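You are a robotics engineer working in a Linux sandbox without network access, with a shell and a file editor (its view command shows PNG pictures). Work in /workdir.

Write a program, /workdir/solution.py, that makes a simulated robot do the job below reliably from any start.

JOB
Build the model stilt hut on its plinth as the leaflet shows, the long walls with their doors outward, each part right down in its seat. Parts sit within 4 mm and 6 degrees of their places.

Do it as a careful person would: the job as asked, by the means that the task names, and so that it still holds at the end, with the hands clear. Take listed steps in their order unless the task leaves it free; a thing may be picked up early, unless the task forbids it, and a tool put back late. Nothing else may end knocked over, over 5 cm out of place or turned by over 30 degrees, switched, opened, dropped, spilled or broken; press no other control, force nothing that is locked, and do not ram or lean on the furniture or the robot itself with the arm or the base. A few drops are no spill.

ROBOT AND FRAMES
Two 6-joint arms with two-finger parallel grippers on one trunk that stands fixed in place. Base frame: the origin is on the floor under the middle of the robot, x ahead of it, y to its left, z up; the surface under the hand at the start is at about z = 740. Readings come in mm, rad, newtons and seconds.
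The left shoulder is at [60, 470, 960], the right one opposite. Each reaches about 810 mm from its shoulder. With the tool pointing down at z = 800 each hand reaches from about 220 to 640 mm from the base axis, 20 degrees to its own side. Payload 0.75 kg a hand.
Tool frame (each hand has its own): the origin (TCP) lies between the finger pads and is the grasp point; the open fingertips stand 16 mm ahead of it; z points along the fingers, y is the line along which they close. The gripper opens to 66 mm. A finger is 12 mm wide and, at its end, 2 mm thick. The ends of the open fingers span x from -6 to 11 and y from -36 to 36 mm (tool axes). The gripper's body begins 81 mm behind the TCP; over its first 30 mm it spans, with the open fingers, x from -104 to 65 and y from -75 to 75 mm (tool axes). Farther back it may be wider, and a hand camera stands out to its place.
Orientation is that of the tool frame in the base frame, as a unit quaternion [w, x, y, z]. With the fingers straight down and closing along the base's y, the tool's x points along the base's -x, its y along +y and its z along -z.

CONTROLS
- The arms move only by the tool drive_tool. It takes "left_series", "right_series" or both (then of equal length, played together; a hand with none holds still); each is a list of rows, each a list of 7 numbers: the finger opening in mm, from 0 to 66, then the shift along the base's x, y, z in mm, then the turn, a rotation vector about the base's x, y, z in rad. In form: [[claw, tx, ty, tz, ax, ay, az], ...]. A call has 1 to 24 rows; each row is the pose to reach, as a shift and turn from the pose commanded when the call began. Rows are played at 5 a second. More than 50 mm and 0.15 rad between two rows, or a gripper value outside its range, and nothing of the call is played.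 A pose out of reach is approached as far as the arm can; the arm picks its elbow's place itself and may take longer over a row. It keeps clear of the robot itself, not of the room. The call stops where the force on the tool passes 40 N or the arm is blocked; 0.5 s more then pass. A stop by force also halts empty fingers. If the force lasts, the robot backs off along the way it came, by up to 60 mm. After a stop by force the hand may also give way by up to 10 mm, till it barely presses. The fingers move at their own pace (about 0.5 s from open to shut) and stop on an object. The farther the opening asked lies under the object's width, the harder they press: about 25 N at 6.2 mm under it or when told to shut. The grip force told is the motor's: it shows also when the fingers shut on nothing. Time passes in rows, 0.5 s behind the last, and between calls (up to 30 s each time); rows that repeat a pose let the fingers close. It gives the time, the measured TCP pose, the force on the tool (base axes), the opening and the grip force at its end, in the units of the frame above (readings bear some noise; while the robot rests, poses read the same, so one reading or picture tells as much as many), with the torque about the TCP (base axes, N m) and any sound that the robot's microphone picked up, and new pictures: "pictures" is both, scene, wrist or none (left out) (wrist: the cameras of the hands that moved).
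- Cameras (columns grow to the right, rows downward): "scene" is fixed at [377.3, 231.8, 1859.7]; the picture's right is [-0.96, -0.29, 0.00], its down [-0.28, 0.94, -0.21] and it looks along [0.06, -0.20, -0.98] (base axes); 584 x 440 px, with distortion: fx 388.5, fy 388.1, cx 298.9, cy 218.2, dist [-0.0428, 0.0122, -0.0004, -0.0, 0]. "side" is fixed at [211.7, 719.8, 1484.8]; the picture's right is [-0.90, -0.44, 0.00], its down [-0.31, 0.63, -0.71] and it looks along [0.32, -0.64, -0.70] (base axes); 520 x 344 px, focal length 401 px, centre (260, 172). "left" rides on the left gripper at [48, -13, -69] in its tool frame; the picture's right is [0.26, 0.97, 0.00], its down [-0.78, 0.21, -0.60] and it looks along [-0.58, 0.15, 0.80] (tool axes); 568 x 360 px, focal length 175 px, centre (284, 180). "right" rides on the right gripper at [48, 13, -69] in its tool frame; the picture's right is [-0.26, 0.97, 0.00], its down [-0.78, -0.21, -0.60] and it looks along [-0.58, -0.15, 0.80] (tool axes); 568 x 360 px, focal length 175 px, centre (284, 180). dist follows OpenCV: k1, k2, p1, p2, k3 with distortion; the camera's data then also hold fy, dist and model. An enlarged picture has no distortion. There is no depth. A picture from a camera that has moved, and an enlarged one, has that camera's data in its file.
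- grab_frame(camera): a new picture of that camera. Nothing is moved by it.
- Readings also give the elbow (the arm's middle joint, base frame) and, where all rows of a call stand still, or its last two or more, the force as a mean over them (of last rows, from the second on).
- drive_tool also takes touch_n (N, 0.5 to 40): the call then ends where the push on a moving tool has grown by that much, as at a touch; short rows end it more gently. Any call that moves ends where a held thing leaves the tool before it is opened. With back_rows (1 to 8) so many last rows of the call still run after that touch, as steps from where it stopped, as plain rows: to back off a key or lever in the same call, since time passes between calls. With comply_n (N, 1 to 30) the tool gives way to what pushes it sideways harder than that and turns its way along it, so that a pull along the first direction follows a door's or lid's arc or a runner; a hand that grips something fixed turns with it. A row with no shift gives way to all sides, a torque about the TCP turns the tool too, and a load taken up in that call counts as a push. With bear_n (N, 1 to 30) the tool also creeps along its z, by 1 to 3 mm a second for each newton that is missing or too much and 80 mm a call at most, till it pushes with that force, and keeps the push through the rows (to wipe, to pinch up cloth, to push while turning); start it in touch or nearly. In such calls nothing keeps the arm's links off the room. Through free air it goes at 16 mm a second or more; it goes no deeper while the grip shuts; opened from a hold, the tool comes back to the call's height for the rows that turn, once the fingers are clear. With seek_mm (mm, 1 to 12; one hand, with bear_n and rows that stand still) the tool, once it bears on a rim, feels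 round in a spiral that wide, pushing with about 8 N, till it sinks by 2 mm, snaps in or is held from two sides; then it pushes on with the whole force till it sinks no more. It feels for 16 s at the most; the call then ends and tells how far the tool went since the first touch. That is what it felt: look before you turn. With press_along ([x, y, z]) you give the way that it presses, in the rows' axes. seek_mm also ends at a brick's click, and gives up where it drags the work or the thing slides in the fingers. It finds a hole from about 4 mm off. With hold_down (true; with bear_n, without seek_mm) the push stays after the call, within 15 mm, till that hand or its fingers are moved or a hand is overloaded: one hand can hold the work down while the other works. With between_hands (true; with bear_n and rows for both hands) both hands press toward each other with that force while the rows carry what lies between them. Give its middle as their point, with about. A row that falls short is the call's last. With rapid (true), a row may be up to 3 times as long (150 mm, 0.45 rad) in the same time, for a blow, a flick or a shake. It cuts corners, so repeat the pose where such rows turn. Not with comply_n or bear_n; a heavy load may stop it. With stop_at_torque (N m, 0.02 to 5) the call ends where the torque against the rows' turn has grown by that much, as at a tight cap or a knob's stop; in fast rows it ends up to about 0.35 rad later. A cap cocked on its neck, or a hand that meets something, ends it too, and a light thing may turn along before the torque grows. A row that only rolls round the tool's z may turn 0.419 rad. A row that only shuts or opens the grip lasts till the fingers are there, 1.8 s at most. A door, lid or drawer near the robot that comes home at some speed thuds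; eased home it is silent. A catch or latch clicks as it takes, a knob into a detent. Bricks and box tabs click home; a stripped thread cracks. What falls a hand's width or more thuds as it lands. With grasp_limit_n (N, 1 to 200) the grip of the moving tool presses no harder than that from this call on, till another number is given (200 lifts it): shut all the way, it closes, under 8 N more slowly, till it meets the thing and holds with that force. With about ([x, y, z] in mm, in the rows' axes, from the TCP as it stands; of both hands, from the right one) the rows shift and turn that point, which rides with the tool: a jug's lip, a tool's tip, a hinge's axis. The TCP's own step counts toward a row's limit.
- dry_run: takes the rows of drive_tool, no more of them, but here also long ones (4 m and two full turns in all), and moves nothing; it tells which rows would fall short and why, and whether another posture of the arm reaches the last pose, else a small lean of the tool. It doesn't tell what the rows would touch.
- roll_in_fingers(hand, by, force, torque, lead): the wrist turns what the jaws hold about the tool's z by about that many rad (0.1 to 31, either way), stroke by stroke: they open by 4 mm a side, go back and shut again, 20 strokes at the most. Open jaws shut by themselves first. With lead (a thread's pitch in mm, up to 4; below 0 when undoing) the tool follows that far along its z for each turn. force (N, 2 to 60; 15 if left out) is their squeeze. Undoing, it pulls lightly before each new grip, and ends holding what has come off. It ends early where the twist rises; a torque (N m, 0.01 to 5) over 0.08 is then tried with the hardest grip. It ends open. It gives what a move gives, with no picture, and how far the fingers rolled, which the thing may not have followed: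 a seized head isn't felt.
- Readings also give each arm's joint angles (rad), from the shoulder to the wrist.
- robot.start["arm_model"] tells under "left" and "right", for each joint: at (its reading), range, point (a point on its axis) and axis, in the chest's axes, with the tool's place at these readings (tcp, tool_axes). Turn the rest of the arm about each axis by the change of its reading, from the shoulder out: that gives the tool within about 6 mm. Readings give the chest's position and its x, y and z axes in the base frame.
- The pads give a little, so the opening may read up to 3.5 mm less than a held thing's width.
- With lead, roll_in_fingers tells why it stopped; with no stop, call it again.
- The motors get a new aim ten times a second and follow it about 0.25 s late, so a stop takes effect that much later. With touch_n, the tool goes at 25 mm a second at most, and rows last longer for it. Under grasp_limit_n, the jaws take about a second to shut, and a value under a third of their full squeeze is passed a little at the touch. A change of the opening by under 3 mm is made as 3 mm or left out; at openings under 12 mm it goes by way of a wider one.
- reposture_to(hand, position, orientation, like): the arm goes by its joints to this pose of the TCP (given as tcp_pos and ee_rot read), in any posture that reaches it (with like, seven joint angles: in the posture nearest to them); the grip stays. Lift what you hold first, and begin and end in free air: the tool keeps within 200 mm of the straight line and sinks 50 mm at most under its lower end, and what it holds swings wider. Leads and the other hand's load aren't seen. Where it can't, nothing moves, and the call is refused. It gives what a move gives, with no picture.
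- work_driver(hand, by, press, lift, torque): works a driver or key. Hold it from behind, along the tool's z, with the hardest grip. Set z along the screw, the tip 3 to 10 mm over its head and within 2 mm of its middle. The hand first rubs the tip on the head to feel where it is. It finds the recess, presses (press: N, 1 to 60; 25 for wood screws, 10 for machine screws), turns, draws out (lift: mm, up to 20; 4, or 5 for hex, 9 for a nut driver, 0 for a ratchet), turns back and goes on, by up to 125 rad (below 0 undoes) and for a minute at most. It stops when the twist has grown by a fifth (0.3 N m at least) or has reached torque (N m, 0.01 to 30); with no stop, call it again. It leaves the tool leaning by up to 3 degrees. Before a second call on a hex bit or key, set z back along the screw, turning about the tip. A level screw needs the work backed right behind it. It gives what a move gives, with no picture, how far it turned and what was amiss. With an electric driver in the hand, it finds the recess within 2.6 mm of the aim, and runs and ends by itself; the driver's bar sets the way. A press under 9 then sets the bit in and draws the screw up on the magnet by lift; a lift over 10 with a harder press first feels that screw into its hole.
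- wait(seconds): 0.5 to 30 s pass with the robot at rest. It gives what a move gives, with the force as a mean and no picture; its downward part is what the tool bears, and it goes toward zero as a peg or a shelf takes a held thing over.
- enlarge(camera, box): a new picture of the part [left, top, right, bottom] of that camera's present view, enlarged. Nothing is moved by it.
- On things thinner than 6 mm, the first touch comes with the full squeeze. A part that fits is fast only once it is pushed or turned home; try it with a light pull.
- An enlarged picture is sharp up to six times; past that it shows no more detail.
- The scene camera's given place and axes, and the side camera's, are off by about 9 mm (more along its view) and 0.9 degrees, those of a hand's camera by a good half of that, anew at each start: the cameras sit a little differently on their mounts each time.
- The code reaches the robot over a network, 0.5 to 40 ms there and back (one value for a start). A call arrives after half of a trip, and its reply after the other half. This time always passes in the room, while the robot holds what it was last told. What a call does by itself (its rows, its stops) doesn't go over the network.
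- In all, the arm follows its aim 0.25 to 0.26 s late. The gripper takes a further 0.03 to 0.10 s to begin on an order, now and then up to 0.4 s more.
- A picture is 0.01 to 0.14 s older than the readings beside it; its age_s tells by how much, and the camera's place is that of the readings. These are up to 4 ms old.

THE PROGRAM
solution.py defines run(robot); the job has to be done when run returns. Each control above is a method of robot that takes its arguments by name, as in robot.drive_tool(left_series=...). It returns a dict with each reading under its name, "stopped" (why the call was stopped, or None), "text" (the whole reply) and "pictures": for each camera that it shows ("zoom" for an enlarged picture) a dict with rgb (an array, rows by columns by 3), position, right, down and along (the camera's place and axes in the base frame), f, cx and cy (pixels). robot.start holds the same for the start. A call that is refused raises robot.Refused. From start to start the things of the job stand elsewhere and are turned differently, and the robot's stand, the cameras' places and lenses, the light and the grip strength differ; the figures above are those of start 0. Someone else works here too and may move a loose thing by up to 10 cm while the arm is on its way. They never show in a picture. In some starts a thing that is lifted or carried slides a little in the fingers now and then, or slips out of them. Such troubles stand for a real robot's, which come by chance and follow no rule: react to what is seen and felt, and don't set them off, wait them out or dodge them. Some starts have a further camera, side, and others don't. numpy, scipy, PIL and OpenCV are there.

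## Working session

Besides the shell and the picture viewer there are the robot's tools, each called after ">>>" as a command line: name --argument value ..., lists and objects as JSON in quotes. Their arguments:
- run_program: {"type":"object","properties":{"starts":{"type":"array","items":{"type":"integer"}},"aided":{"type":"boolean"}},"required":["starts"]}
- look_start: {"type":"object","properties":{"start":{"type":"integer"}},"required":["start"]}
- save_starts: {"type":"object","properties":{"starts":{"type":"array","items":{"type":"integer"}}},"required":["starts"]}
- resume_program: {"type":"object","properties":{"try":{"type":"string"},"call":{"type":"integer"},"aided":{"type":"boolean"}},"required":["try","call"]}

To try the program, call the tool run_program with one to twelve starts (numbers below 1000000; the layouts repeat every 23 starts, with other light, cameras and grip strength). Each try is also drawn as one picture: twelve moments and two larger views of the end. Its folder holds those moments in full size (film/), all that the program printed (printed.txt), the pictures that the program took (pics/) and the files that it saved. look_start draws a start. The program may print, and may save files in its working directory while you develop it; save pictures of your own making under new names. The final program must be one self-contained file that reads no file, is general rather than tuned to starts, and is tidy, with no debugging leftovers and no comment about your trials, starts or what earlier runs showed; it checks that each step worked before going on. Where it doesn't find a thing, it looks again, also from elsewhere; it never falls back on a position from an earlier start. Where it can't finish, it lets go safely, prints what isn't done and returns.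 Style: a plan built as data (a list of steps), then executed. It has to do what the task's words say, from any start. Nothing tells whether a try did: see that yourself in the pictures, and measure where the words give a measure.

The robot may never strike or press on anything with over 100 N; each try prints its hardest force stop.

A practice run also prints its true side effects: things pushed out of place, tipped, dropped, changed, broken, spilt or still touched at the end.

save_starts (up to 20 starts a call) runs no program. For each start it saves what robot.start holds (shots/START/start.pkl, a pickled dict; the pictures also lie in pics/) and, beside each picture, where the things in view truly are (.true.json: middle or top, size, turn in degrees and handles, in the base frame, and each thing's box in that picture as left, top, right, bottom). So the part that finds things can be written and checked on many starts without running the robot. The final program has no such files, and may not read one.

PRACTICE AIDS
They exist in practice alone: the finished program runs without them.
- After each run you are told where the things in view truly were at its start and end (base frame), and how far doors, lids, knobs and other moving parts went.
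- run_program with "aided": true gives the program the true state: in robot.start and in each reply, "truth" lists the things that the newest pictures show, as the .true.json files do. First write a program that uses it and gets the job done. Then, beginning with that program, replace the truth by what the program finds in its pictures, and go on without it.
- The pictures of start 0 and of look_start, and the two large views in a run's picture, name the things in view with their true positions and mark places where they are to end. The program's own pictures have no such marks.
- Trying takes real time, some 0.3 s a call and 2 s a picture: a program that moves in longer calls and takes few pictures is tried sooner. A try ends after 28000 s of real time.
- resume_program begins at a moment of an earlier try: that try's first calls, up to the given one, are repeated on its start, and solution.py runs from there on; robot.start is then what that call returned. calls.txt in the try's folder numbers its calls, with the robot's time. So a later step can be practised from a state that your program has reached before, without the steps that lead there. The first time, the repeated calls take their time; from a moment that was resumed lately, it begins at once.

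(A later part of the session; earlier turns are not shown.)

>>> run_program --starts '[276,277,278,279,280,281,282,283,284,285,286,287]'

```text
start 276: the program ran to its end; ended at 1270 s after 1269 calls; force stops 0; side effects: none; picture: runs/086_start276/film.png
truly, at the start (base frame, mm): hut plinth middle [528.0, 5.0, 755.0], turned -97.0 degrees; dark stilt middle [375.0, 269.0, 782.0], turned -91.0 degrees; dark stilt middle [375.0, 223.0, 782.0], turned -91.0 degrees; dark stilt middle [374.0, 177.0, 782.0], turned -91.0 degrees; dark stilt middle [373.0, 131.0, 782.0], turned -91.0 degrees; dark beam middle [488.0, 177.0, 754.0], turned -97.0 degrees; deck board middle [517.0, 262.0, 747.0], turned -4.0 degrees; long wall middle [375.0, -175.0, 768.0], turned 78.0 degrees; white end wall middle [498.0, -164.0, 764.0], turned -135.0 degrees; roof half middle [602.0, -194.0, 762.0], turned -87.0 degrees; white railing middle [689.0, -417.0, 756.0], turned 160.0 degrees; dark beam middle [360.0, -13.0, 754.0], turned 170.0 degrees; deck board middle [592.0, 412.0, 747.0], turned 15.0 degrees; long wall middle [428.0, -211.0, 768.0], turned -101.0 degrees; white end wall middle [607.0, -291.0, 764.0], turned 130.0 degrees; roof half middle [708.0, -296.0, 762.0], turned 72.0 degrees
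truly, at the end (base frame, mm): hut plinth middle [500.0, 35.0, 755.0], turned -98.0 degrees; dark stilt middle [576.0, 72.0, 784.0], turned -23.0 degrees; dark stilt middle [564.0, -11.0, 784.0], turned -27.0 degrees; dark stilt middle [492.0, 84.0, 784.0], turned 6.0 degrees; dark stilt middle [480.0, 1.0, 784.0], turned -176.0 degrees; dark beam middle [522.0, -6.0, 826.0], turned -98.0 degrees; deck board middle [500.0, 40.0, 833.0], turned -98.0 degrees; long wall middle [554.0, 33.0, 862.0], turned 82.0 degrees; white end wall middle [533.0, 78.0, 858.0], turned -99.0 degrees; roof half middle [531.0, 65.0, 906.0], turned -98.0 degrees; white railing middle [517.0, -42.0, 850.0], turned 82.0 degrees; dark beam middle [534.0, 78.0, 826.0], turned -98.0 degrees; deck board middle [556.0, 32.0, 833.0], turned -98.0 degrees; long wall middle [501.0, 40.0, 862.0], turned -98.0 degrees; white end wall middle [521.0, -6.0, 858.0], turned -98.0 degrees; roof half middle [524.0, 8.0, 906.0], turned -98.0 degrees
seat part 5 (beam): the beam isn't where it was
seat part 7 (deck): the deck doesn't sit in the fingers as it should
The hut is built.

start 277: the program ran to its end; ended at 1399 s after 1367 calls; force stops 0; side effects: none; picture: runs/086_start277/film.png
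truly, at the start (base frame, mm): hut plinth middle [474.0, -74.0, 755.0], turned 84.0 degrees; dark stilt middle [354.0, 222.0, 782.0], turned -85.0 degrees; dark stilt middle [358.0, 176.0, 782.0], turned -85.0 degrees; dark stilt middle [362.0, 130.0, 782.0], turned -85.0 degrees; dark stilt middle [367.0, 84.0, 782.0], turned -85.0 degrees; dark beam middle [546.0, 82.0, 754.0], turned -81.0 degrees; deck board middle [595.0, 226.0, 747.0], turned -12.0 degrees; long wall middle [369.0, -323.0, 768.0], turned -83.0 degrees; white end wall middle [469.0, -247.0, 764.0], turned 37.0 degrees; roof half middle [563.0, -248.0, 762.0], turned -100.0 degrees; white railing middle [509.0, -507.0, 756.0], turned 44.0 degrees; dark beam middle [504.0, 139.0, 754.0], turned -90.0 degrees; deck board middle [526.0, 335.0, 747.0], turned 0.0 degrees; long wall middle [424.0, -301.0, 768.0], turned -89.0 degrees; white end wall middle [534.0, -327.0, 764.0], turned -136.0 degrees; roof half middle [671.0, -361.0, 762.0], turned -177.0 degrees
truly, at the end (base frame, mm): hut plinth middle [436.0, -79.0, 755.0], turned 88.0 degrees; dark stilt middle [367.0, -40.0, 784.0], turned -3.0 degrees; dark stilt middle [365.0, -124.0, 784.0], turned 174.0 degrees; dark stilt middle [449.0, -126.0, 784.0], turned -167.0 degrees; dark stilt middle [451.0, -42.0, 784.0], turned -137.0 degrees; dark beam middle [407.0, -125.0, 826.0], turned -92.0 degrees; deck board middle [437.0, -83.0, 833.0], turned -92.0 degrees; long wall middle [382.0, -81.0, 862.0], turned -91.0 degrees; white end wall middle [409.0, -40.0, 858.0], turned -91.0 degrees; roof half middle [409.0, -54.0, 906.0], turned -92.0 degrees; white railing middle [411.0, -4.0, 850.0], turned 88.0 degrees; dark beam middle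 [410.0, -41.0, 826.0], turned -92.0 degrees; deck board middle [380.0, -82.0, 833.0], turned -92.0 degrees; long wall middle [436.0, -83.0, 862.0], turned 88.0 degrees; white end wall middle [408.0, -125.0, 858.0], turned -92.0 degrees; roof half middle [408.0, -110.0, 906.0], turned -92.0 degrees
seat part 19 (flag): the flagpole isn't right in its seat
seat part 19 (flag): the flagpole isn't right in its seat
The hut is built.

start 278: the program ran to its end; ended at 1277 s after 1205 calls; force stops 0; side effects: none; picture: runs/086_start278/film.png
truly, at the start (base frame, mm): hut plinth middle [572.0, 59.0, 755.0], turned -90.0 degrees; dark stilt middle [389.0, 329.0, 782.0], turned -88.0 degrees; dark stilt middle [391.0, 283.0, 782.0], turned -88.0 degrees; dark stilt middle [392.0, 237.0, 782.0], turned -88.0 degrees; dark stilt middle [394.0, 191.0, 782.0], turned -88.0 degrees; dark beam middle [559.0, 208.0, 754.0], turned -85.0 degrees; deck board middle [771.0, 350.0, 747.0], turned 0.0 degrees; long wall middle [412.0, -161.0, 768.0], turned -110.0 degrees; white end wall middle [554.0, -108.0, 764.0], turned -13.0 degrees; roof half middle [466.0, -381.0, 762.0], turned 6.0 degrees; white railing middle [509.0, -253.0, 756.0], turned -125.0 degrees; dark beam middle [484.0, 310.0, 754.0], turned 43.0 degrees; deck board middle [552.0, 489.0, 747.0], turned 125.0 degrees; long wall middle [514.0, -170.0, 768.0], turned -5.0 degrees; white end wall middle [644.0, -187.0, 764.0], turned 30.0 degrees; roof half middle [730.0, -301.0, 762.0], turned 0.0 degrees
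truly, at the end (base frame, mm): hut plinth middle [540.0, 37.0, 755.0], turned -81.0 degrees; dark stilt middle [519.0, 81.0, 784.0], turned 9.0 degrees; dark stilt middle [532.0, -2.0, 784.0], turned 158.0 degrees; dark stilt middle [602.0, 95.0, 784.0], turned -171.0 degrees; dark stilt middle [615.0, 12.0, 784.0], turned -171.0 degrees; dark beam middle [560.0, 87.0, 826.0], turned -81.0 degrees; deck board middle [539.0, 41.0, 833.0], turned -81.0 degrees; long wall middle [593.0, 50.0, 862.0], turned 99.0 degrees; white end wall middle [573.0, 4.0, 858.0], turned -81.0 degrees; roof half middle [571.0, 17.0, 906.0], turned -81.0 degrees; white railing middle [579.0, -32.0, 850.0], turned -82.0 degrees; dark beam middle [573.0, 5.0, 826.0], turned 99.0 degrees; deck board middle [595.0, 50.0, 833.0], turned 99.0 degrees; long wall middle [540.0, 41.0, 862.0], turned -81.0 degrees; white end wall middle [560.0, 87.0, 858.0], turned 99.0 degrees; roof half middle [562.0, 73.0, 906.0], turned -81.0 degrees
The hut is built.

start 279: the program ran to its end; ended at 1146 s after 1145 calls; force stops 0; side effects: none; picture: runs/086_start279/film.png
truly, at the start (base frame, mm): hut plinth middle [469.0, -38.0, 755.0], turned -88.0 degrees; dark stilt middle [329.0, 251.0, 782.0], turned -89.0 degrees; dark stilt middle [330.0, 205.0, 782.0], turned -89.0 degrees; dark stilt middle [331.0, 159.0, 782.0], turned -89.0 degrees; dark stilt middle [332.0, 113.0, 782.0], turned -89.0 degrees; dark beam middle [469.0, 227.0, 754.0], turned 90.0 degrees; deck board middle [630.0, 312.0, 747.0], turned 18.0 degrees; long wall middle [295.0, -250.0, 768.0], turned -68.0 degrees; white end wall middle [514.0, -228.0, 764.0], turned -112.0 degrees; roof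 half middle [287.0, -75.0, 762.0], turned -20.0 degrees; white railing middle [419.0, -314.0, 756.0], turned -66.0 degrees; dark beam middle [272.0, 209.0, 754.0], turned -174.0 degrees; deck board middle [420.0, 366.0, 747.0], turned 84.0 degrees; long wall middle [396.0, -230.0, 768.0], turned -16.0 degrees; white end wall middle [581.0, -276.0, 764.0], turned -105.0 degrees; roof half middle [438.0, -412.0, 762.0], turned -51.0 degrees
truly, at the end (base frame, mm): hut plinth middle [469.0, -39.0, 755.0], turned -88.0 degrees; dark stilt middle [453.0, 8.0, 784.0], turned -13.0 degrees; dark stilt middle [456.0, -76.0, 784.0], turned 148.0 degrees; dark stilt middle [537.0, 11.0, 784.0], turned -166.0 degrees; dark stilt middle [540.0, -73.0, 784.0], turned -118.0 degrees; dark beam middle [499.0, -74.0, 826.0], turned 92.0 degrees; deck board middle [469.0, -33.0, 833.0], turned -88.0 degrees; long wall middle [471.0, -34.0, 862.0], turned -88.0 degrees; white end wall middle [499.0, -74.0, 858.0], turned -88.0 degrees; roof half middle [496.0, -4.0, 906.0], turned -87.0 degrees; white railing middle [500.0, -111.0, 850.0], turned 92.0 degrees; dark beam middle [495.0, 10.0, 826.0], turned 92.0 degrees; deck board middle [525.0, -31.0, 833.0], turned 92.0 degrees; long wall middle [524.0, -31.0, 862.0], turned 92.0 degrees; white end wall middle [496.0, 10.0, 858.0], turned -88.0 degrees; roof half middle [498.0, -61.0, 906.0], turned 93.0 degrees
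The hut is built.

start 280: the program ran to its end; ended at 1160 s after 1135 calls; force stops 0; side effects: none; picture: runs/086_start280/film.png
truly, at the start (base frame, mm): hut plinth middle [522.0, 50.0, 755.0], turned -85.0 degrees; dark stilt middle [347.0, 284.0, 782.0], turned -94.0 degrees; dark stilt middle [344.0, 238.0, 782.0], turned -94.0 degrees; dark stilt middle [341.0, 192.0, 782.0], turned -94.0 degrees; dark stilt middle [338.0, 146.0, 782.0], turned -94.0 degrees; dark beam middle [562.0, 225.0, 754.0], turned 75.0 degrees; deck board middle [496.0, 537.0, 747.0], turned 170.0 degrees; long wall middle [390.0, -206.0, 768.0], turned 89.0 degrees; white end wall middle [365.0, -49.0, 764.0], turned -156.0 degrees; roof half middle [581.0, -176.0, 762.0], turned 93.0 degrees; white railing middle [326.0, -231.0, 756.0], turned -19.0 degrees; dark beam middle [694.0, 357.0, 754.0], turned 132.0 degrees; deck board middle [480.0, 399.0, 747.0], turned -5.0 degrees; long wall middle [427.0, -170.0, 768.0], turned -87.0 degrees; white end wall middle [476.0, -260.0, 764.0], turned 26.0 degrees; roof half middle [613.0, -283.0, 762.0], turned -95.0 degrees
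truly, at the end (base frame, mm): hut plinth middle [522.0, 49.0, 755.0], turned -85.0 degrees; dark stilt middle [503.0, 95.0, 784.0], turned 152.0 degrees; dark stilt middle [511.0, 12.0, 784.0], turned 171.0 degrees; dark stilt middle [587.0, 103.0, 784.0], turned -174.0 degrees; dark stilt middle [595.0, 19.0, 784.0], turned -161.0 degrees; dark beam middle [545.0, 99.0, 826.0], turned 95.0 degrees; deck board middle [577.0, 59.0, 833.0], turned 95.0 degrees; long wall middle [575.0, 59.0, 862.0], turned 95.0 degrees; white end wall middle [553.0, 15.0, 858.0], turned 95.0 degrees; roof half middle [552.0, 28.0, 906.0], turned 95.0 degrees; white railing middle [542.0, 136.0, 850.0], turned -85.0 degrees; dark beam middle [552.0, 15.0, 826.0], turned 95.0 degrees; deck board middle [520.0, 55.0, 833.0], turned 95.0 degrees; long wall middle [522.0, 54.0, 862.0], turned -85.0 degrees; white end wall middle [544.0, 99.0, 858.0], turned -85.0 degrees; roof half middle [547.0, 85.0, 906.0], turned -85.0 degrees
seat part 16 (roof): the roof isn't where it was
The hut is built.

start 281: the program ran to its end; ended at 1379 s after 1364 calls; force stops 0; side effects: none; picture: runs/086_start281/film.png
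truly, at the start (base frame, mm): hut plinth middle [531.0, 44.0, 755.0], turned -93.0 degrees; dark stilt middle [347.0, 324.0, 782.0], turned -96.0 degrees; dark stilt middle [342.0, 278.0, 782.0], turned -96.0 degrees; dark stilt middle [338.0, 233.0, 782.0], turned -96.0 degrees; dark stilt middle [333.0, 187.0, 782.0], turned -96.0 degrees; dark beam middle [522.0, 235.0, 754.0], turned -51.0 degrees; deck board middle [623.0, 494.0, 747.0], turned 69.0 degrees; long wall middle [344.0, -233.0, 768.0], turned -95.0 degrees; white end wall middle [507.0, -139.0, 764.0], turned -71.0 degrees; roof half middle [338.0, -74.0, 762.0], turned 102.0 degrees; white railing middle [643.0, -389.0, 756.0], turned -43.0 degrees; dark beam middle [355.0, 42.0, 754.0], turned -45.0 degrees; deck board middle [489.0, 436.0, 747.0], turned -94.0 degrees; long wall middle [451.0, -160.0, 768.0], turned -84.0 degrees; white end wall middle [400.0, -224.0, 764.0], turned 84.0 degrees; roof half middle [677.0, -249.0, 762.0], turned -86.0 degrees
truly, at the end (base frame, mm): hut plinth middle [531.0, 44.0, 755.0], turned -93.0 degrees; dark stilt middle [599.0, 3.0, 784.0], turned -19.0 degrees; dark stilt middle [515.0, 7.0, 784.0], turned -16.0 degrees; dark stilt middle [519.0, 91.0, 784.0], turned 161.0 degrees; dark stilt middle [603.0, 87.0, 784.0], turned -152.0 degrees; dark beam middle [561.0, 89.0, 826.0], turned -93.0 degrees; deck board middle [531.0, 49.0, 833.0], turned -93.0 degrees; long wall middle [533.0, 49.0, 862.0], turned -93.0 degrees; white end wall middle [557.0, 5.0, 858.0], turned -93.0 degrees; roof half middle [561.0, 76.0, 906.0], turned 87.0 degrees; white railing middle [563.0, 126.0, 850.0], turned -93.0 degrees; dark beam middle [557.0, 5.0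, 826.0], turned -93.0 degrees; deck board middle [588.0, 46.0, 833.0], turned 87.0 degrees; long wall middle [586.0, 46.0, 862.0], turned 87.0 degrees; white end wall middle [561.0, 89.0, 858.0], turned -93.0 degrees; roof half middle [558.0, 20.0, 906.0], turned -93.0 degrees
seat part 14 (railing): the fingers don't hold the railing
seat part 14 (railing): the fingers don't hold the railing
seat part 14 (railing): the fingers don't hold the railing
seat part 14 (railing): the railing isn't where it was
seat part 17 (boat): the stairs has slipped out of the fingers
The hut is built.

start 282: the program ran to its end; ended at 1207 s after 1209 calls; force stops 0; side effects: none; picture: runs/086_start282/film.png
truly, at the start (base frame, mm): hut plinth middle [541.0, -27.0, 755.0], turned -93.0 degrees; dark stilt middle [375.0, 240.0, 782.0], turned -91.0 degrees; dark stilt middle [375.0, 194.0, 782.0], turned -91.0 degrees; dark stilt middle [374.0, 148.0, 782.0], turned -91.0 degrees; dark stilt middle [374.0, 102.0, 782.0], turned -91.0 degrees; dark beam middle [352.0, 5.0, 754.0], turned 54.0 degrees; deck board middle [734.0, 264.0, 747.0], turned -21.0 degrees; long wall middle [356.0, -218.0, 768.0], turned -101.0 degrees; white end wall middle [510.0, -187.0, 764.0], turned -129.0 degrees; roof half middle [610.0, -200.0, 762.0], turned -90.0 degrees; white railing middle [593.0, -435.0, 756.0], turned -166.0 degrees; dark beam middle [483.0, 204.0, 754.0], turned 167.0 degrees; deck board middle [490.0, 446.0, 747.0], turned -58.0 degrees; long wall middle [414.0, -233.0, 768.0], turned -95.0 degrees; white end wall middle [539.0, -273.0, 764.0], turned -75.0 degrees; roof half middle [473.0, -478.0, 762.0], turned -178.0 degrees
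truly, at the end (base frame, mm): hut plinth middle [505.0, -35.0, 755.0], turned -86.0 degrees; dark stilt middle [487.0, 11.0, 784.0], turned 169.0 degrees; dark stilt middle [493.0, -73.0, 784.0], turned -177.0 degrees; dark stilt middle [571.0, 17.0, 784.0], turned -165.0 degrees; dark stilt middle [577.0, -67.0, 784.0], turned -130.0 degrees; dark beam middle [536.0, -70.0, 826.0], turned -86.0 degrees; deck board middle [504.0, -30.0, 833.0], turned -86.0 degrees; long wall middle [559.0, -26.0, 862.0], turned 94.0 degrees; white end wall middle [530.0, 14.0, 858.0], turned -86.0 degrees; roof half middle [531.0, 1.0, 906.0], turned -86.0 degrees; white railing middle [526.0, 50.0, 850.0], turned -86.0 degrees; dark beam middle [529.0, 14.0, 826.0], turned -86.0 degrees; deck board middle [561.0, -26.0, 833.0], turned -86.0 degrees; long wall middle [506.0, -30.0, 862.0], turned -86.0 degrees; white end wall middle [536.0, -70.0, 858.0], turned -86.0 degrees; roof half middle [535.0, -56.0, 906.0], turned -86.0 degrees
The hut is built.

start 283: the program ran to its end; ended at 1309 s after 932 calls; force stops 0; side effects: none; picture: runs/086_start283/film.png
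truly, at the start (base frame, mm): hut plinth middle [492.0, 90.0, 755.0], turned -88.0 degrees; dark stilt middle [339.0, 299.0, 782.0], turned -91.0 degrees; dark stilt middle [338.0, 253.0, 782.0], turned -91.0 degrees; dark stilt middle [337.0, 207.0, 782.0], turned -91.0 degrees; dark stilt middle [336.0, 161.0, 782.0], turned -91.0 degrees; dark beam middle [435.0, 254.0, 754.0], turned -90.0 degrees; deck board middle [613.0, 409.0, 747.0], turned -161.0 degrees; long wall middle [321.0, -176.0, 768.0], turned 96.0 degrees; white end wall middle [452.0, -69.0, 764.0], turned -107.0 degrees; roof half middle [540.0, -148.0, 762.0], turned -83.0 degrees; white railing middle [346.0, -4.0, 756.0], turned 0.0 degrees; dark beam middle [454.0, 306.0, 754.0], turned -103.0 degrees; deck board middle [369.0, 484.0, 747.0], turned 88.0 degrees; long wall middle [277.0, -24.0, 768.0], turned -81.0 degrees; white end wall middle [427.0, -120.0, 764.0], turned -103.0 degrees; roof half middle [559.0, -257.0, 762.0], turned -162.0 degrees
truly, at the end (base frame, mm): hut plinth middle [492.0, 90.0, 755.0], turned -88.0 degrees; dark stilt middle [476.0, 136.0, 784.0], turned 33.0 degrees; dark stilt middle [479.0, 52.0, 784.0], turned 151.0 degrees; dark stilt middle [560.0, 139.0, 784.0], turned -177.0 degrees; dark stilt middle [563.0, 55.0, 784.0], turned -179.0 degrees; dark beam middle [521.0, 53.0, 826.0], turned 92.0 degrees; deck board middle [491.0, 94.0, 833.0], turned 92.0 degrees; long wall middle [631.0, 72.0, 763.0], turned 91.0 degrees; white end wall middle [452.0, -69.0, 764.0], turned -107.0 degrees; roof half middle [540.0, -148.0, 762.0], turned -83.0 degrees; white railing middle [432.0, -297.0, 756.0], turned 39.0 degrees; dark beam middle [518.0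, 137.0, 826.0], turned 92.0 degrees; deck board middle [548.0, 96.0, 833.0], turned 92.0 degrees; long wall middle [493.0, 94.0, 862.0], turned -89.0 degrees; white end wall middle [362.0, -171.0, 764.0], turned 167.0 degrees; roof half middle [559.0, -257.0, 762.0], turned -162.0 degrees
seat part 10 (wall): the back long wall isn't right in its seat
seat part 10 (wall): no part can be brought to the place of the back long wall
seat part 10 (wall): no part can be brought to the place of the back long wall
seat part 10 (wall): no part can be brought to the place of the back long wall
seat part 10 (wall): no part can be brought to the place of the back long wall
seat part 10 (wall): no part can be brought to the place of the back long wall
seat part 10 (wall): no part can be brought to the place of the back long wall
seat part 10 (wall): no part can be brought to the place of the back long wall
seat part 10 (wall): no part can be brought to the place of the back long wall
Not done: seat part 10 (wall); seat part 11 (end); seat part 12 (end); seat part 13 (railing); seat part 14 (railing); seat part 15 (roof); seat part 16 (roof); seat part 17 (boat); seat part 18 (stairs); seat part 19 (flag); put the plinth back; inspect the hut

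start 284: the program ran to its end; ended at 1153 s after 1153 calls; force stops 0; side effects: none; picture: runs/086_start284/film.png
truly, at the start (base frame, mm): hut plinth middle [542.0, -121.0, 755.0], turned -91.0 degrees; dark stilt middle [362.0, 184.0, 782.0], turned -90.0 degrees; dark stilt middle [361.0, 138.0, 782.0], turned -90.0 degrees; dark stilt middle [361.0, 92.0, 782.0], turned -90.0 degrees; dark stilt middle [361.0, 46.0, 782.0], turned -90.0 degrees; dark beam middle [366.0, -123.0, 754.0], turned 34.0 degrees; deck board middle [608.0, 194.0, 747.0], turned 178.0 degrees; long wall middle [346.0, -335.0, 768.0], turned -66.0 degrees; white end wall middle [491.0, -269.0, 764.0], turned -54.0 degrees; roof half middle [523.0, -476.0, 762.0], turned -118.0 degrees; white railing middle [343.0, -422.0, 756.0], turned 95.0 degrees; dark beam middle [468.0, 40.0, 754.0], turned -111.0 degrees; deck board middle [560.0, 352.0, 747.0], turned 151.0 degrees; long wall middle [404.0, -296.0, 768.0], turned -94.0 degrees; white end wall middle [560.0, -290.0, 764.0], turned 28.0 degrees; roof half middle [711.0, -395.0, 762.0], turned -137.0 degrees
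truly, at the end (base frame, mm): hut plinth middle [542.0, -121.0, 755.0], turned -91.0 degrees; dark stilt middle [527.0, -158.0, 784.0], turned 179.0 degrees; dark stilt middle [528.0, -73.0, 784.0], turned -76.0 degrees; dark stilt middle [611.0, -159.0, 784.0], turned -123.0 degrees; dark stilt middle [612.0, -75.0, 784.0], turned -166.0 degrees; dark beam middle [570.0, -74.0, 826.0], turned -91.0 degrees; deck board middle [599.0, -116.0, 833.0], turned 89.0 degrees; long wall middle [596.0, -116.0, 862.0], turned 89.0 degrees; white end wall middle [570.0, -158.0, 858.0], turned -91.0 degrees; roof half middle [570.0, -87.0, 906.0], turned 89.0 degrees; white railing middle [571.0, -37.0, 850.0], turned -91.0 degrees; dark beam middle [569.0, -158.0, 826.0], turned -91.0 degrees; deck board middle [541.0, -115.0, 833.0], turned -91.0 degrees; long wall middle [543.0, -115.0, 862.0], turned -91.0 degrees; white end wall middle [570.0, -74.0, 858.0], turned -92.0 degrees; roof half middle [569.0, -144.0, 906.0], turned -90.0 degrees
The hut is built.

start 285: the program ran to its end; ended at 2106 s after 1538 calls; force stops 0; side effects: none; picture: runs/086_start285/film.png
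truly, at the start (base frame, mm): hut plinth middle [577.0, -20.0, 755.0], turned -90.0 degrees; dark stilt middle [399.0, 255.0, 782.0], turned -97.0 degrees; dark stilt middle [393.0, 209.0, 782.0], turned -97.0 degrees; dark stilt middle [387.0, 164.0, 782.0], turned -97.0 degrees; dark stilt middle [381.0, 118.0, 782.0], turned -97.0 degrees; dark beam middle [402.0, -38.0, 754.0], turned -152.0 degrees; deck board middle [698.0, 241.0, 747.0], turned -168.0 degrees; long wall middle [404.0, -246.0, 768.0], turned -74.0 degrees; white end wall middle [673.0, -226.0, 764.0], turned -42.0 degrees; roof half middle [558.0, -403.0, 762.0], turned -144.0 degrees; white railing middle [455.0, -320.0, 756.0], turned -3.0 degrees; dark beam middle [523.0, 293.0, 754.0], turned 155.0 degrees; deck board middle [671.0, 400.0, 747.0], turned -35.0 degrees; long wall middle [507.0, -238.0, 768.0], turned -109.0 degrees; white end wall middle [575.0, -269.0, 764.0], turned -144.0 degrees; roof half middle [673.0, -363.0, 762.0], turned -5.0 degrees
truly, at the end (base frame, mm): hut plinth middle [540.0, -31.0, 755.0], turned -84.0 degrees; dark stilt middle [521.0, 15.0, 784.0], turned 175.0 degrees; dark stilt middle [529.0, -69.0, 785.0], turned 174.0 degrees; dark stilt middle [604.0, 23.0, 784.0], turned -163.0 degrees; dark stilt middle [613.0, -60.0, 784.0], turned -130.0 degrees; dark beam middle [597.0, -484.0, 756.0], turned 140.0 degrees; deck board middle [563.0, 202.0, 747.0], turned 114.0 degrees; long wall middle [404.0, -246.0, 768.0], turned -74.0 degrees; white end wall middle [673.0, -226.0, 764.0], turned -42.0 degrees; roof half middle [558.0, -400.0, 762.0], turned -145.0 degrees; white railing middle [455.0, -320.0, 756.0], turned -3.0 degrees; dark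 beam middle [571.0, -65.0, 826.0], turned -84.0 degrees; deck board middle [580.0, -449.0, 778.0], turned -22.0 degrees; long wall middle [507.0, -238.0, 768.0], turned -109.0 degrees; white end wall middle [575.0, -269.0, 764.0], turned -144.0 degrees; roof half middle [673.0, -363.0, 762.0], turned -5.0 degrees
seat part 8 (deck): the front deck board isn't right in its seat
seat part 8 (deck): there is no room to set the deck down as it is held
seat part 8 (deck): the back deck board isn't right in its seat
seat part 8 (deck): the right beam isn't right in its seat
seat part 8 (deck): the left beam isn't right in its seat
seat part 8 (deck): the deck isn't where it was
seat part 8 (deck): the fingers don't hold the beam
seat part 8 (deck): the beam isn't where it was
seat part 8 (deck): the fingers don't hold the beam
Not done: seat part 8 (deck); seat part 9 (wall); seat part 10 (wall); seat part 11 (end); seat part 12 (end); seat part 13 (railing); seat part 14 (railing); seat part 15 (roof); seat part 16 (roof); seat part 17 (boat); seat part 18 (stairs); seat part 19 (flag); put the plinth back; inspect the hut

start 286: the program ran to its end; ended at 1215 s after 1210 calls; force stops 0; side effects: none; picture: runs/086_start286/film.png
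truly, at the start (base frame, mm): hut plinth middle [546.0, -50.0, 755.0], turned -85.0 degrees; dark stilt middle [378.0, 205.0, 782.0], turned -88.0 degrees; dark stilt middle [380.0, 159.0, 782.0], turned -88.0 degrees; dark stilt middle [381.0, 113.0, 782.0], turned -88.0 degrees; dark stilt middle [383.0, 67.0, 782.0], turned -88.0 degrees; dark beam middle [607.0, 391.0, 754.0], turned 34.0 degrees; deck board middle [521.0, 198.0, 747.0], turned -12.0 degrees; long wall middle [330.0, -351.0, 768.0], turned 76.0 degrees; white end wall middle [462.0, -252.0, 764.0], turned 163.0 degrees; roof half middle [360.0, -83.0, 762.0], turned 102.0 degrees; white railing middle [462.0, -443.0, 756.0], turned -95.0 degrees; dark beam middle [350.0, -4.0, 754.0], turned -108.0 degrees; deck board middle [477.0, 397.0, 747.0], turned 91.0 degrees; long wall middle [386.0, -231.0, 768.0], turned -82.0 degrees; white end wall middle [566.0, -239.0, 764.0], turned -127.0 degrees; roof half middle [598.0, -336.0, 762.0], turned -131.0 degrees
truly, at the end (base frame, mm): hut plinth middle [508.0, -57.0, 755.0], turned -77.0 degrees; dark stilt middle [566.0, 4.0, 784.0], turned 0.0 degrees; dark stilt middle [484.0, -14.0, 784.0], turned -172.0 degrees; dark stilt middle [502.0, -97.0, 784.0], turned -64.0 degrees; dark stilt middle [584.0, -78.0, 784.0], turned -108.0 degrees; dark beam middle [525.0, -5.0, 826.0], turned 102.0 degrees; deck board middle [506.0, -52.0, 833.0], turned -78.0 degrees; long wall middle [560.0, -40.0, 862.0], turned 102.0 degrees; white end wall middle [543.0, -87.0, 858.0], turned 103.0 degrees; roof half middle [528.0, -18.0, 906.0], turned 102.0 degrees; white railing middle [551.0, -123.0, 850.0], turned -78.0 degrees; dark beam middle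 [543.0, -87.0, 826.0], turned -78.0 degrees; deck board middle [562.0, -40.0, 833.0], turned 102.0 degrees; long wall middle [508.0, -52.0, 862.0], turned -78.0 degrees; white end wall middle [525.0, -5.0, 858.0], turned -77.0 degrees; roof half middle [541.0, -74.0, 906.0], turned -78.0 degrees
The hut is built.

start 287: the program ran to its end; ended at 1093 s after 1059 calls; force stops 0; side effects: none; picture: runs/086_start287/film.png
truly, at the start (base frame, mm): hut plinth middle [507.0, -76.0, 755.0], turned -90.0 degrees; dark stilt middle [415.0, 221.0, 782.0], turned -90.0 degrees; dark stilt middle [415.0, 175.0, 782.0], turned -90.0 degrees; dark stilt middle [415.0, 129.0, 782.0], turned -90.0 degrees; dark stilt middle [415.0, 83.0, 782.0], turned -90.0 degrees; dark beam middle [509.0, 114.0, 754.0], turned 60.0 degrees; deck board middle [582.0, 265.0, 747.0], turned -23.0 degrees; long wall middle [429.0, -309.0, 768.0], turned 86.0 degrees; white end wall middle [530.0, -239.0, 764.0], turned -95.0 degrees; roof half middle [744.0, -432.0, 762.0], turned -34.0 degrees; white railing middle [592.0, -551.0, 756.0], turned 105.0 degrees; dark beam middle [747.0, 289.0, 754.0], turned 37.0 degrees; deck board middle [496.0, 413.0, 747.0], turned 23.0 degrees; long wall middle [485.0, -323.0, 768.0], turned -102.0 degrees; white end wall middle [722.0, -337.0, 764.0], turned -19.0 degrees; roof half middle [623.0, -427.0, 762.0], turned 10.0 degrees
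truly, at the end (base frame, mm): hut plinth middle [467.0, -57.0, 755.0], turned -87.0 degrees; dark stilt middle [450.0, -11.0, 784.0], turned -179.0 degrees; dark stilt middle [454.0, -95.0, 784.0], turned -179.0 degrees; dark stilt middle [534.0, -7.0, 784.0], turned -147.0 degrees; dark stilt middle [538.0, -91.0, 784.0], turned -73.0 degrees; dark beam middle [497.0, -92.0, 826.0], turned 93.0 degrees; deck board middle [466.0, -52.0, 833.0], turned -87.0 degrees; long wall middle [521.0, -49.0, 862.0], turned 93.0 degrees; white end wall middle [496.0, -93.0, 858.0], turned -87.0 degrees; roof half middle [493.0, -22.0, 906.0], turned 93.0 degrees; white railing middle [490.0, 28.0, 850.0], turned 92.0 degrees; dark beam middle [493.0, -9.0, 826.0], turned 93.0 degrees; deck board middle [523.0, -50.0, 833.0], turned -87.0 degrees; long wall middle [468.0, -52.0, 862.0], turned -87.0 degrees; white end wall middle [492.0, -9.0, 858.0], turned 93.0 degrees; roof half middle [496.0, -79.0, 906.0], turned 92.0 degrees
The hut is built.
```

View /workdir/runs/086_start283/film.png

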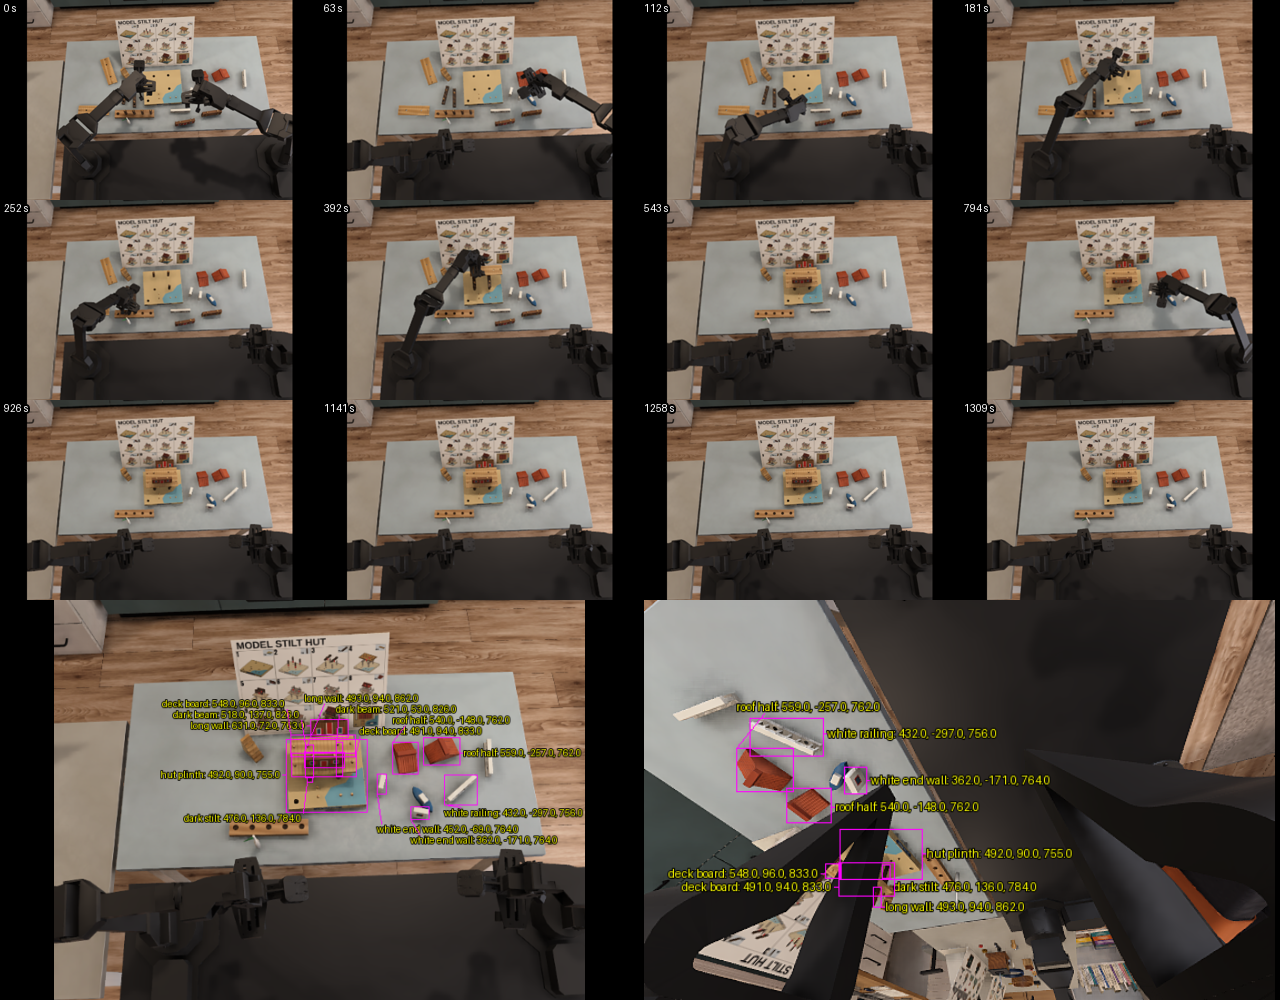

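```bash
cd /workdir; ls runs/086_start283 runs/086_start283/film; ls runs/086_start283/pics | wc -l; ls runs/086_start283/pics | tail -5; head -30 runs/086_start283/calls.txt; cat dev/replay.py; cat dev/harness.py; cat dev/runner.py
```

```text
runs/086_start283:
calls.txt
film
film.png
pics
printed.txt
solution.py

runs/086_start283/film:
00_0s.png
01_63s.png
02_112s.png
03_181s.png
04_252s.png
05_392s.png
06_543s.png
07_794s.png
08_926s.png
09_1141s.png
10_1258s.png
11_1309s.png
880
980_zoom.png
981_zoom.json
981_zoom.png
982_zoom.json
982_zoom.png
1 1.6 s reposture_to
2 3.4 s reposture_to
3 3.4 s grab_frame
4 3.4 s enlarge
5 3.4 s enlarge
6 3.4 s enlarge
7 3.5 s enlarge
8 3.5 s enlarge
9 3.5 s enlarge
10 19.6 s drive_tool
11 20.7 s drive_tool
12 20.7 s enlarge
13 21.9 s drive_tool
14 21.9 s enlarge
15 23.5 s drive_tool
16 23.5 s grab_frame
17 27.7 s drive_tool
18 27.7 s grab_frame
19 33.2 s drive_tool
20 35.9 s drive_tool
21 35.9 s grab_frame
22 41.5 s drive_tool
23 42.8 s drive_tool
24 42.8 s grab_frame
25 47.3 s drive_tool
26 47.3 s grab_frame
27 51.6 s drive_tool
28 55.0 s drive_tool
29 56.1 s drive_tool
30 56.1 s enlarge
"re-sends the recorded calls of a run and prints how the seated things truly move"
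import json, numpy as np
def run(robot):
    cfg=json.load(open('/workdir/dev/cfg.json')); last={}; first=None
    for l in open('/workdir/runs/%s/calls.jsonl'%cfg['run']):
        n,k,a,r,st=json.loads(l)
        if not cfg['from']<n<=cfg['to'] or k!='drive_tool': continue
        rep=robot.drive_tool(**a); name=next(x for x in a if x.endswith('_series'))[:-7]
        t=robot.grab_frame(camera='scene')['truth']; t=t['things'] if isinstance(t,dict) else t
        if first is None: first=1; json.dump(t,open('truth0.json','w'))
        out=[]; cnt={}
        for th in t:
            i=cnt[th['name']]=cnt.get(th['name'],0)+1; key=th['name'].split()[-1][:4]+th['name'][0]+str(i)
            v=np.r_[th['centre'],th['tilt']].astype(float)
            if key in last and abs(v-last[key]).max()>cfg.get('eps',0.6): out.append('%s %s'%(key,np.round(v-last[key],1).tolist())); last[key]=v
            last.setdefault(key,v)
        print(n,np.round(rep[name+'_tcp_pos'],1).tolist(),np.round(np.array(rep[name+'_tcp_pos'])-r[name+'_tcp_pos'],1).tolist(),rep[name+'_grip_width'],'THUD'*('thud' in rep['text']),'; '.join(out))
"dev runner with checkpoints"
import pickle, glob, os, traceback, time, json
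import m3_kit, tracing
class P(pickle.Pickler):
    def persistent_id(s,o):
        if o is s.robot: return 'robot'
        for k,v in m3_kit.SHAPES.items():
            if o is v: return 'shape:'+k
class U(pickle.Unpickler):
    def persistent_load(s,i): return s.robot if i=='robot' else m3_kit.SHAPES[i[6:]]
def save(robot,obj,name):
    with open(name,'wb') as f: p=P(f); p.robot=robot; p.dump(obj)
def load(robot,name):
    with open(name,'rb') as f: u=U(f); u.robot=robot; return u.load()
class Counting:
    "wraps the robot, counts calls"
    def __init__(s,robot,n=0): s._r=robot; s.n=n; s.start=robot.start; s.Refused=robot.Refused; s.truth=robot.start.get('truth')
    def __getattr__(s,k):
        f=getattr(s._r,k)
        def g(**a):
            if time.time()-tracing.T0>s.__dict__.get('cap',9000): raise RuntimeError('dev time cap')
            s.n+=1; r=spoil(s,k,f,a) or f(**a); record(s,k,a,r); s.truth=r.get('truth',s.truth)
            if r.get('stopped') or 'sound' in r.get('text','') or 'heard' in r.get('text',''): tracing.note('! call',s.n,k,repr(r.get('stopped')),'|',' / '.join(l for l in r['text'].split('\n') if not l.startswith(('left_','right_','chest','t:')))[:300])
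            return r
        return g

def record(s,k,a,r):
    keep={n:(v.tolist() if hasattr(v,'tolist') else v) for n,v in r.items() if n.startswith(('left_','right_')) or n in('t','stopped')}
    b=getattr(s,'builder',None) if 'builder' in s.__dict__ else None
    st={h.name:dict(command=h.command.tolist(),slack=h.slack.state.tolist(),held=h.held and h.held.name) for h in b.hands} if b else None
    with open('calls.jsonl','a') as f: f.write(json.dumps([s.n,k,a,keep,st])+'\n')

def spoil(s,k,f,a):
    "practice only: lets go of a carried part in mid-travel, as a slip does"
    c=s.__dict__.get('chaos')
    if not c or k!='drive_tool': return None
    key=next(x for x in a if x.endswith('_series')); h=next(h for h in s.builder.hands if key.startswith(h.name)); rows=a[key]
    if not h.held or sys._getframe(5).f_code.co_name!='travel' or len(rows)<9 or np.linalg.norm(rows[-1][1:3])<70: return None
    rnd=np.random.default_rng(int(h.reply['t']*10)+s.n+c.get('seed',0))
    if rnd.random()>c.get(h.held.name,c['p']): return None
    i=int(rnd.integers(3,min(13,len(rows)-4))); rows=[list(r) for r in rows[:i+4]]
    for r in rows[i:]: r[0]=min(66,h.width+14)
    f(**{key:rows}); s.n+=1
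    r=f(**{key:[[0,0,0,0,0,0,0]]*3}); r['stopped']='CHAOS '+h.held.name
    return r
import sys, numpy as np
import m2_solid; m2_solid.Body.tumbled=False; m2_solid.Body.vote=0.0


def match(names,t):
    import re
    best=(1e9,)
    for n in names:
        times={int(l.split()[0]):float(l.split()[1]) for l in open('/workdir/runs/%s/calls.txt'%n) if l.split() and l.split()[0].isdigit()}
        for m in re.finditer(r'STEP (\d+) \S+ call (\d+)',open('/workdir/runs/%s/log.txt'%n).read()):
            if int(m[2]) in times: best=min(best,(abs(times[int(m[2])]-t),n,int(m[1])))
    return best[1:]
import sys; sys.path.insert(0,'/workdir/dev')
from m11_build import *
import harness, traceback, os, json
def run(robot):
    cfg=json.load(open('/workdir/dev/cfg.json'))
    import tracing,time; tracing.T0=time.time()
    robot=harness.Counting(robot); first=0
    if robot.start['t']>0:
        name,first=harness.match(cfg['runs'],robot.start['t']); note('resumed',name,first)
        b,robot.n=harness.load(robot,'/workdir/runs/%s/ck%02d.pkl'%(name,first))
        if 'steps' in cfg: cfg['last']=first+cfg['steps']
    else: b=Builder(robot)
    robot.builder=b; robot.chaos=cfg.get('chaos'); robot.cap=cfg.get('cap',9000)
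    if 'perch' in cfg:
        import perch; perch.install(b,robot,cfg['perch'])
    plan=make_plan(b)
    for i,step in list(enumerate(plan))[first:cfg.get('last',99)]:
        harness.save(robot,(b,robot.n),'ck%02d.pkl'%i); note('STEP',i,step.title.replace(' ','_')[-12:],'call',robot.n)
        try:
            if not carry_out(b,step): note('TROUBLE gave up'); print('gave up',step.title); carry_out(b,plan[-1]); break
        except Exception: note(traceback.format_exc()); print('crash'); break
```

```bash
cd /workdir; awk '$2>440 && $2<560' runs/086_start283/calls.txt | awk '{printf "%s:%s:%s ", $1,$2,$4} END{print ""}'; ls runs/086_start283/pics | sort -n | awk 'NR>380 && NR<470' | grep png | tr '\n' ' '; cat runs/086_start283/pics/982_zoom.json; cat mont.py
```

```text
430:440.3:drive_tool 431:441.0:drive_tool 432:441.0:grab_frame 433:441.0:enlarge 434:441.9:drive_tool 435:443.1:drive_tool 436:444.6:drive_tool 437:444.6:grab_frame 438:444.6:enlarge 439:448.6:drive_tool 440:448.6:grab_frame 441:448.6:enlarge 442:449.6:drive_tool 443:450.5:drive_tool 444:450.5:grab_frame 445:450.5:enlarge 446:451.4:drive_tool 447:452.2:drive_tool 448:452.9:drive_tool 449:453.6:drive_tool 450:454.3:drive_tool 451:455.1:drive_tool 452:456.2:drive_tool 453:457.5:drive_tool 454:463.0:drive_tool 455:463.9:drive_tool 456:463.9:grab_frame 457:463.9:enlarge 458:466.5:drive_tool 459:467.2:drive_tool 460:467.9:drive_tool 461:467.9:grab_frame 462:468.0:enlarge 463:468.9:drive_tool 464:469.6:drive_tool 465:470.4:drive_tool 466:471.1:drive_tool 467:471.8:drive_tool 468:472.6:drive_tool 469:473.3:drive_tool 470:473.3:grab_frame 471:473.3:enlarge 472:474.3:drive_tool 473:475.4:drive_tool 474:477.3:drive_tool 475:477.3:grab_frame 476:477.4:enlarge 477:479.1:drive_tool 478:483.6:drive_tool 479:483.6:grab_frame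 480:483.6:enlarge 481:484.7:drive_tool 482:485.5:drive_tool 483:486.2:drive_tool 484:486.2:grab_frame 485:486.2:enlarge 486:487.4:drive_tool 487:488.1:drive_tool 488:488.8:drive_tool 489:489.6:drive_tool 490:490.3:drive_tool 491:491.0:drive_tool 492:492.1:drive_tool 493:493.4:drive_tool 494:498.1:drive_tool 495:498.1:grab_frame 496:498.2:enlarge 497:500.4:drive_tool 498:501.2:drive_tool 499:501.9:drive_tool 500:501.9:grab_frame 501:501.9:enlarge 502:503.0:drive_tool 503:503.7:drive_tool 504:504.4:drive_tool 505:505.1:drive_tool 506:505.9:drive_tool 507:506.6:drive_tool 508:507.3:drive_tool 509:508.0:drive_tool 510:508.8:drive_tool 511:509.5:drive_tool 512:510.4:drive_tool 513:511.1:drive_tool 514:511.9:drive_tool 515:512.6:drive_tool 516:513.3:drive_tool 517:514.0:drive_tool 518:514.8:drive_tool 519:515.5:drive_tool 520:516.2:drive_tool 521:516.2:grab_frame 522:516.2:enlarge 523:517.4:drive_tool 524:518.6:drive_tool 525:520.9:drive_tool 526:520.9:grab_frame 527:520.9:enlarge 528:525.6:drive_tool 529:525.6:grab_frame 530:525.6:enlarge 531:529.3:drive_tool 532:529.3:grab_frame 533:529.3:enlarge 534:529.6:grab_frame 535:529.6:enlarge 536:534.1:drive_tool 537:534.1:grab_frame 538:534.1:enlarge 539:534.5:grab_frame 540:534.5:enlarge 541:534.8:grab_frame 542:534.8:enlarge 543:535.0:grab_frame 544:535.0:enlarge 545:535.3:grab_frame 546:535.3:enlarge 547:535.5:grab_frame 548:535.5:enlarge 549:535.7:grab_frame 550:535.8:enlarge 551:536.0:grab_frame 552:536.0:enlarge 553:536.2:grab_frame 554:536.2:enlarge 555:537.2:drive_tool 556:537.9:drive_tool 557:542.8:drive_tool 558:542.9:grab_frame 559:542.9:enlarge 560:542.9:enlarge 561:542.9:enlarge 562:542.9:enlarge 563:542.9:enlarge 564:543.0:enlarge 565:558.2:drive_tool 566:558.2:grab_frame 567:558.2:enlarge 
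607_zoom.png 610_left.png 611_left.png 612_zoom.png 613_zoom.png 614_zoom.png 615_zoom.png 617_left.png 618_left.png 619_zoom.png 620_zoom.png 621_zoom.png 622_zoom.png 626_left.png 627_left.png 628_zoom.png 629_zoom.png 630_zoom.png 631_zoom.png 634_left.png 635_left.png 636_zoom.png 637_zoom.png 638_zoom.png 639_zoom.png 642_left.png 643_left.png 644_zoom.png 645_zoom.png 646_zoom.png 647_zoom.png 650_right.png 651_right.png 652_zoom.png 653_zoom.png 654_zoom.png 655_zoom.png 658_right.png 659_right.png 660_zoom.png 661_zoom.png 662_zoom.png 663_zoom.png 666_right.png {"position": [-71.2, 109.9, 2172.6], "right": [-0.0305, -0.9995, 0.0], "down": [-0.9449, 0.0288, -0.3262], "along": [0.326, -0.0099, -0.9453], "f": 1535.1, "cx": -191.3, "cy": 150.9, "age_s": 0.069}import sys,glob
from PIL import Image, ImageDraw
def mont(files,out,cols=3,scale=1.0):
    ims=[Image.open(f).convert('RGB') for f in files]
    w=int(max(i.width for i in ims)*scale);h=int(max(i.height for i in ims)*scale)
    rows=(len(ims)+cols-1)//cols
    W=Image.new('RGB',(w*cols,h*rows))
    for k,(i,f) in enumerate(zip(ims,files)):
        if scale!=1: i=i.resize((int(i.width*scale),int(i.height*scale)),Image.LANCZOS)
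        ImageDraw.Draw(i).text((3,3),f.split('/')[-1][:-4],fill=(255,0,255))
        W.paste(i,((k%cols)*w,(k//cols)*h))
    W.save(out)
if __name__=='__main__':
    mont(sys.argv[4:],sys.argv[1],int(sys.argv[2]),float(sys.argv[3]))
```

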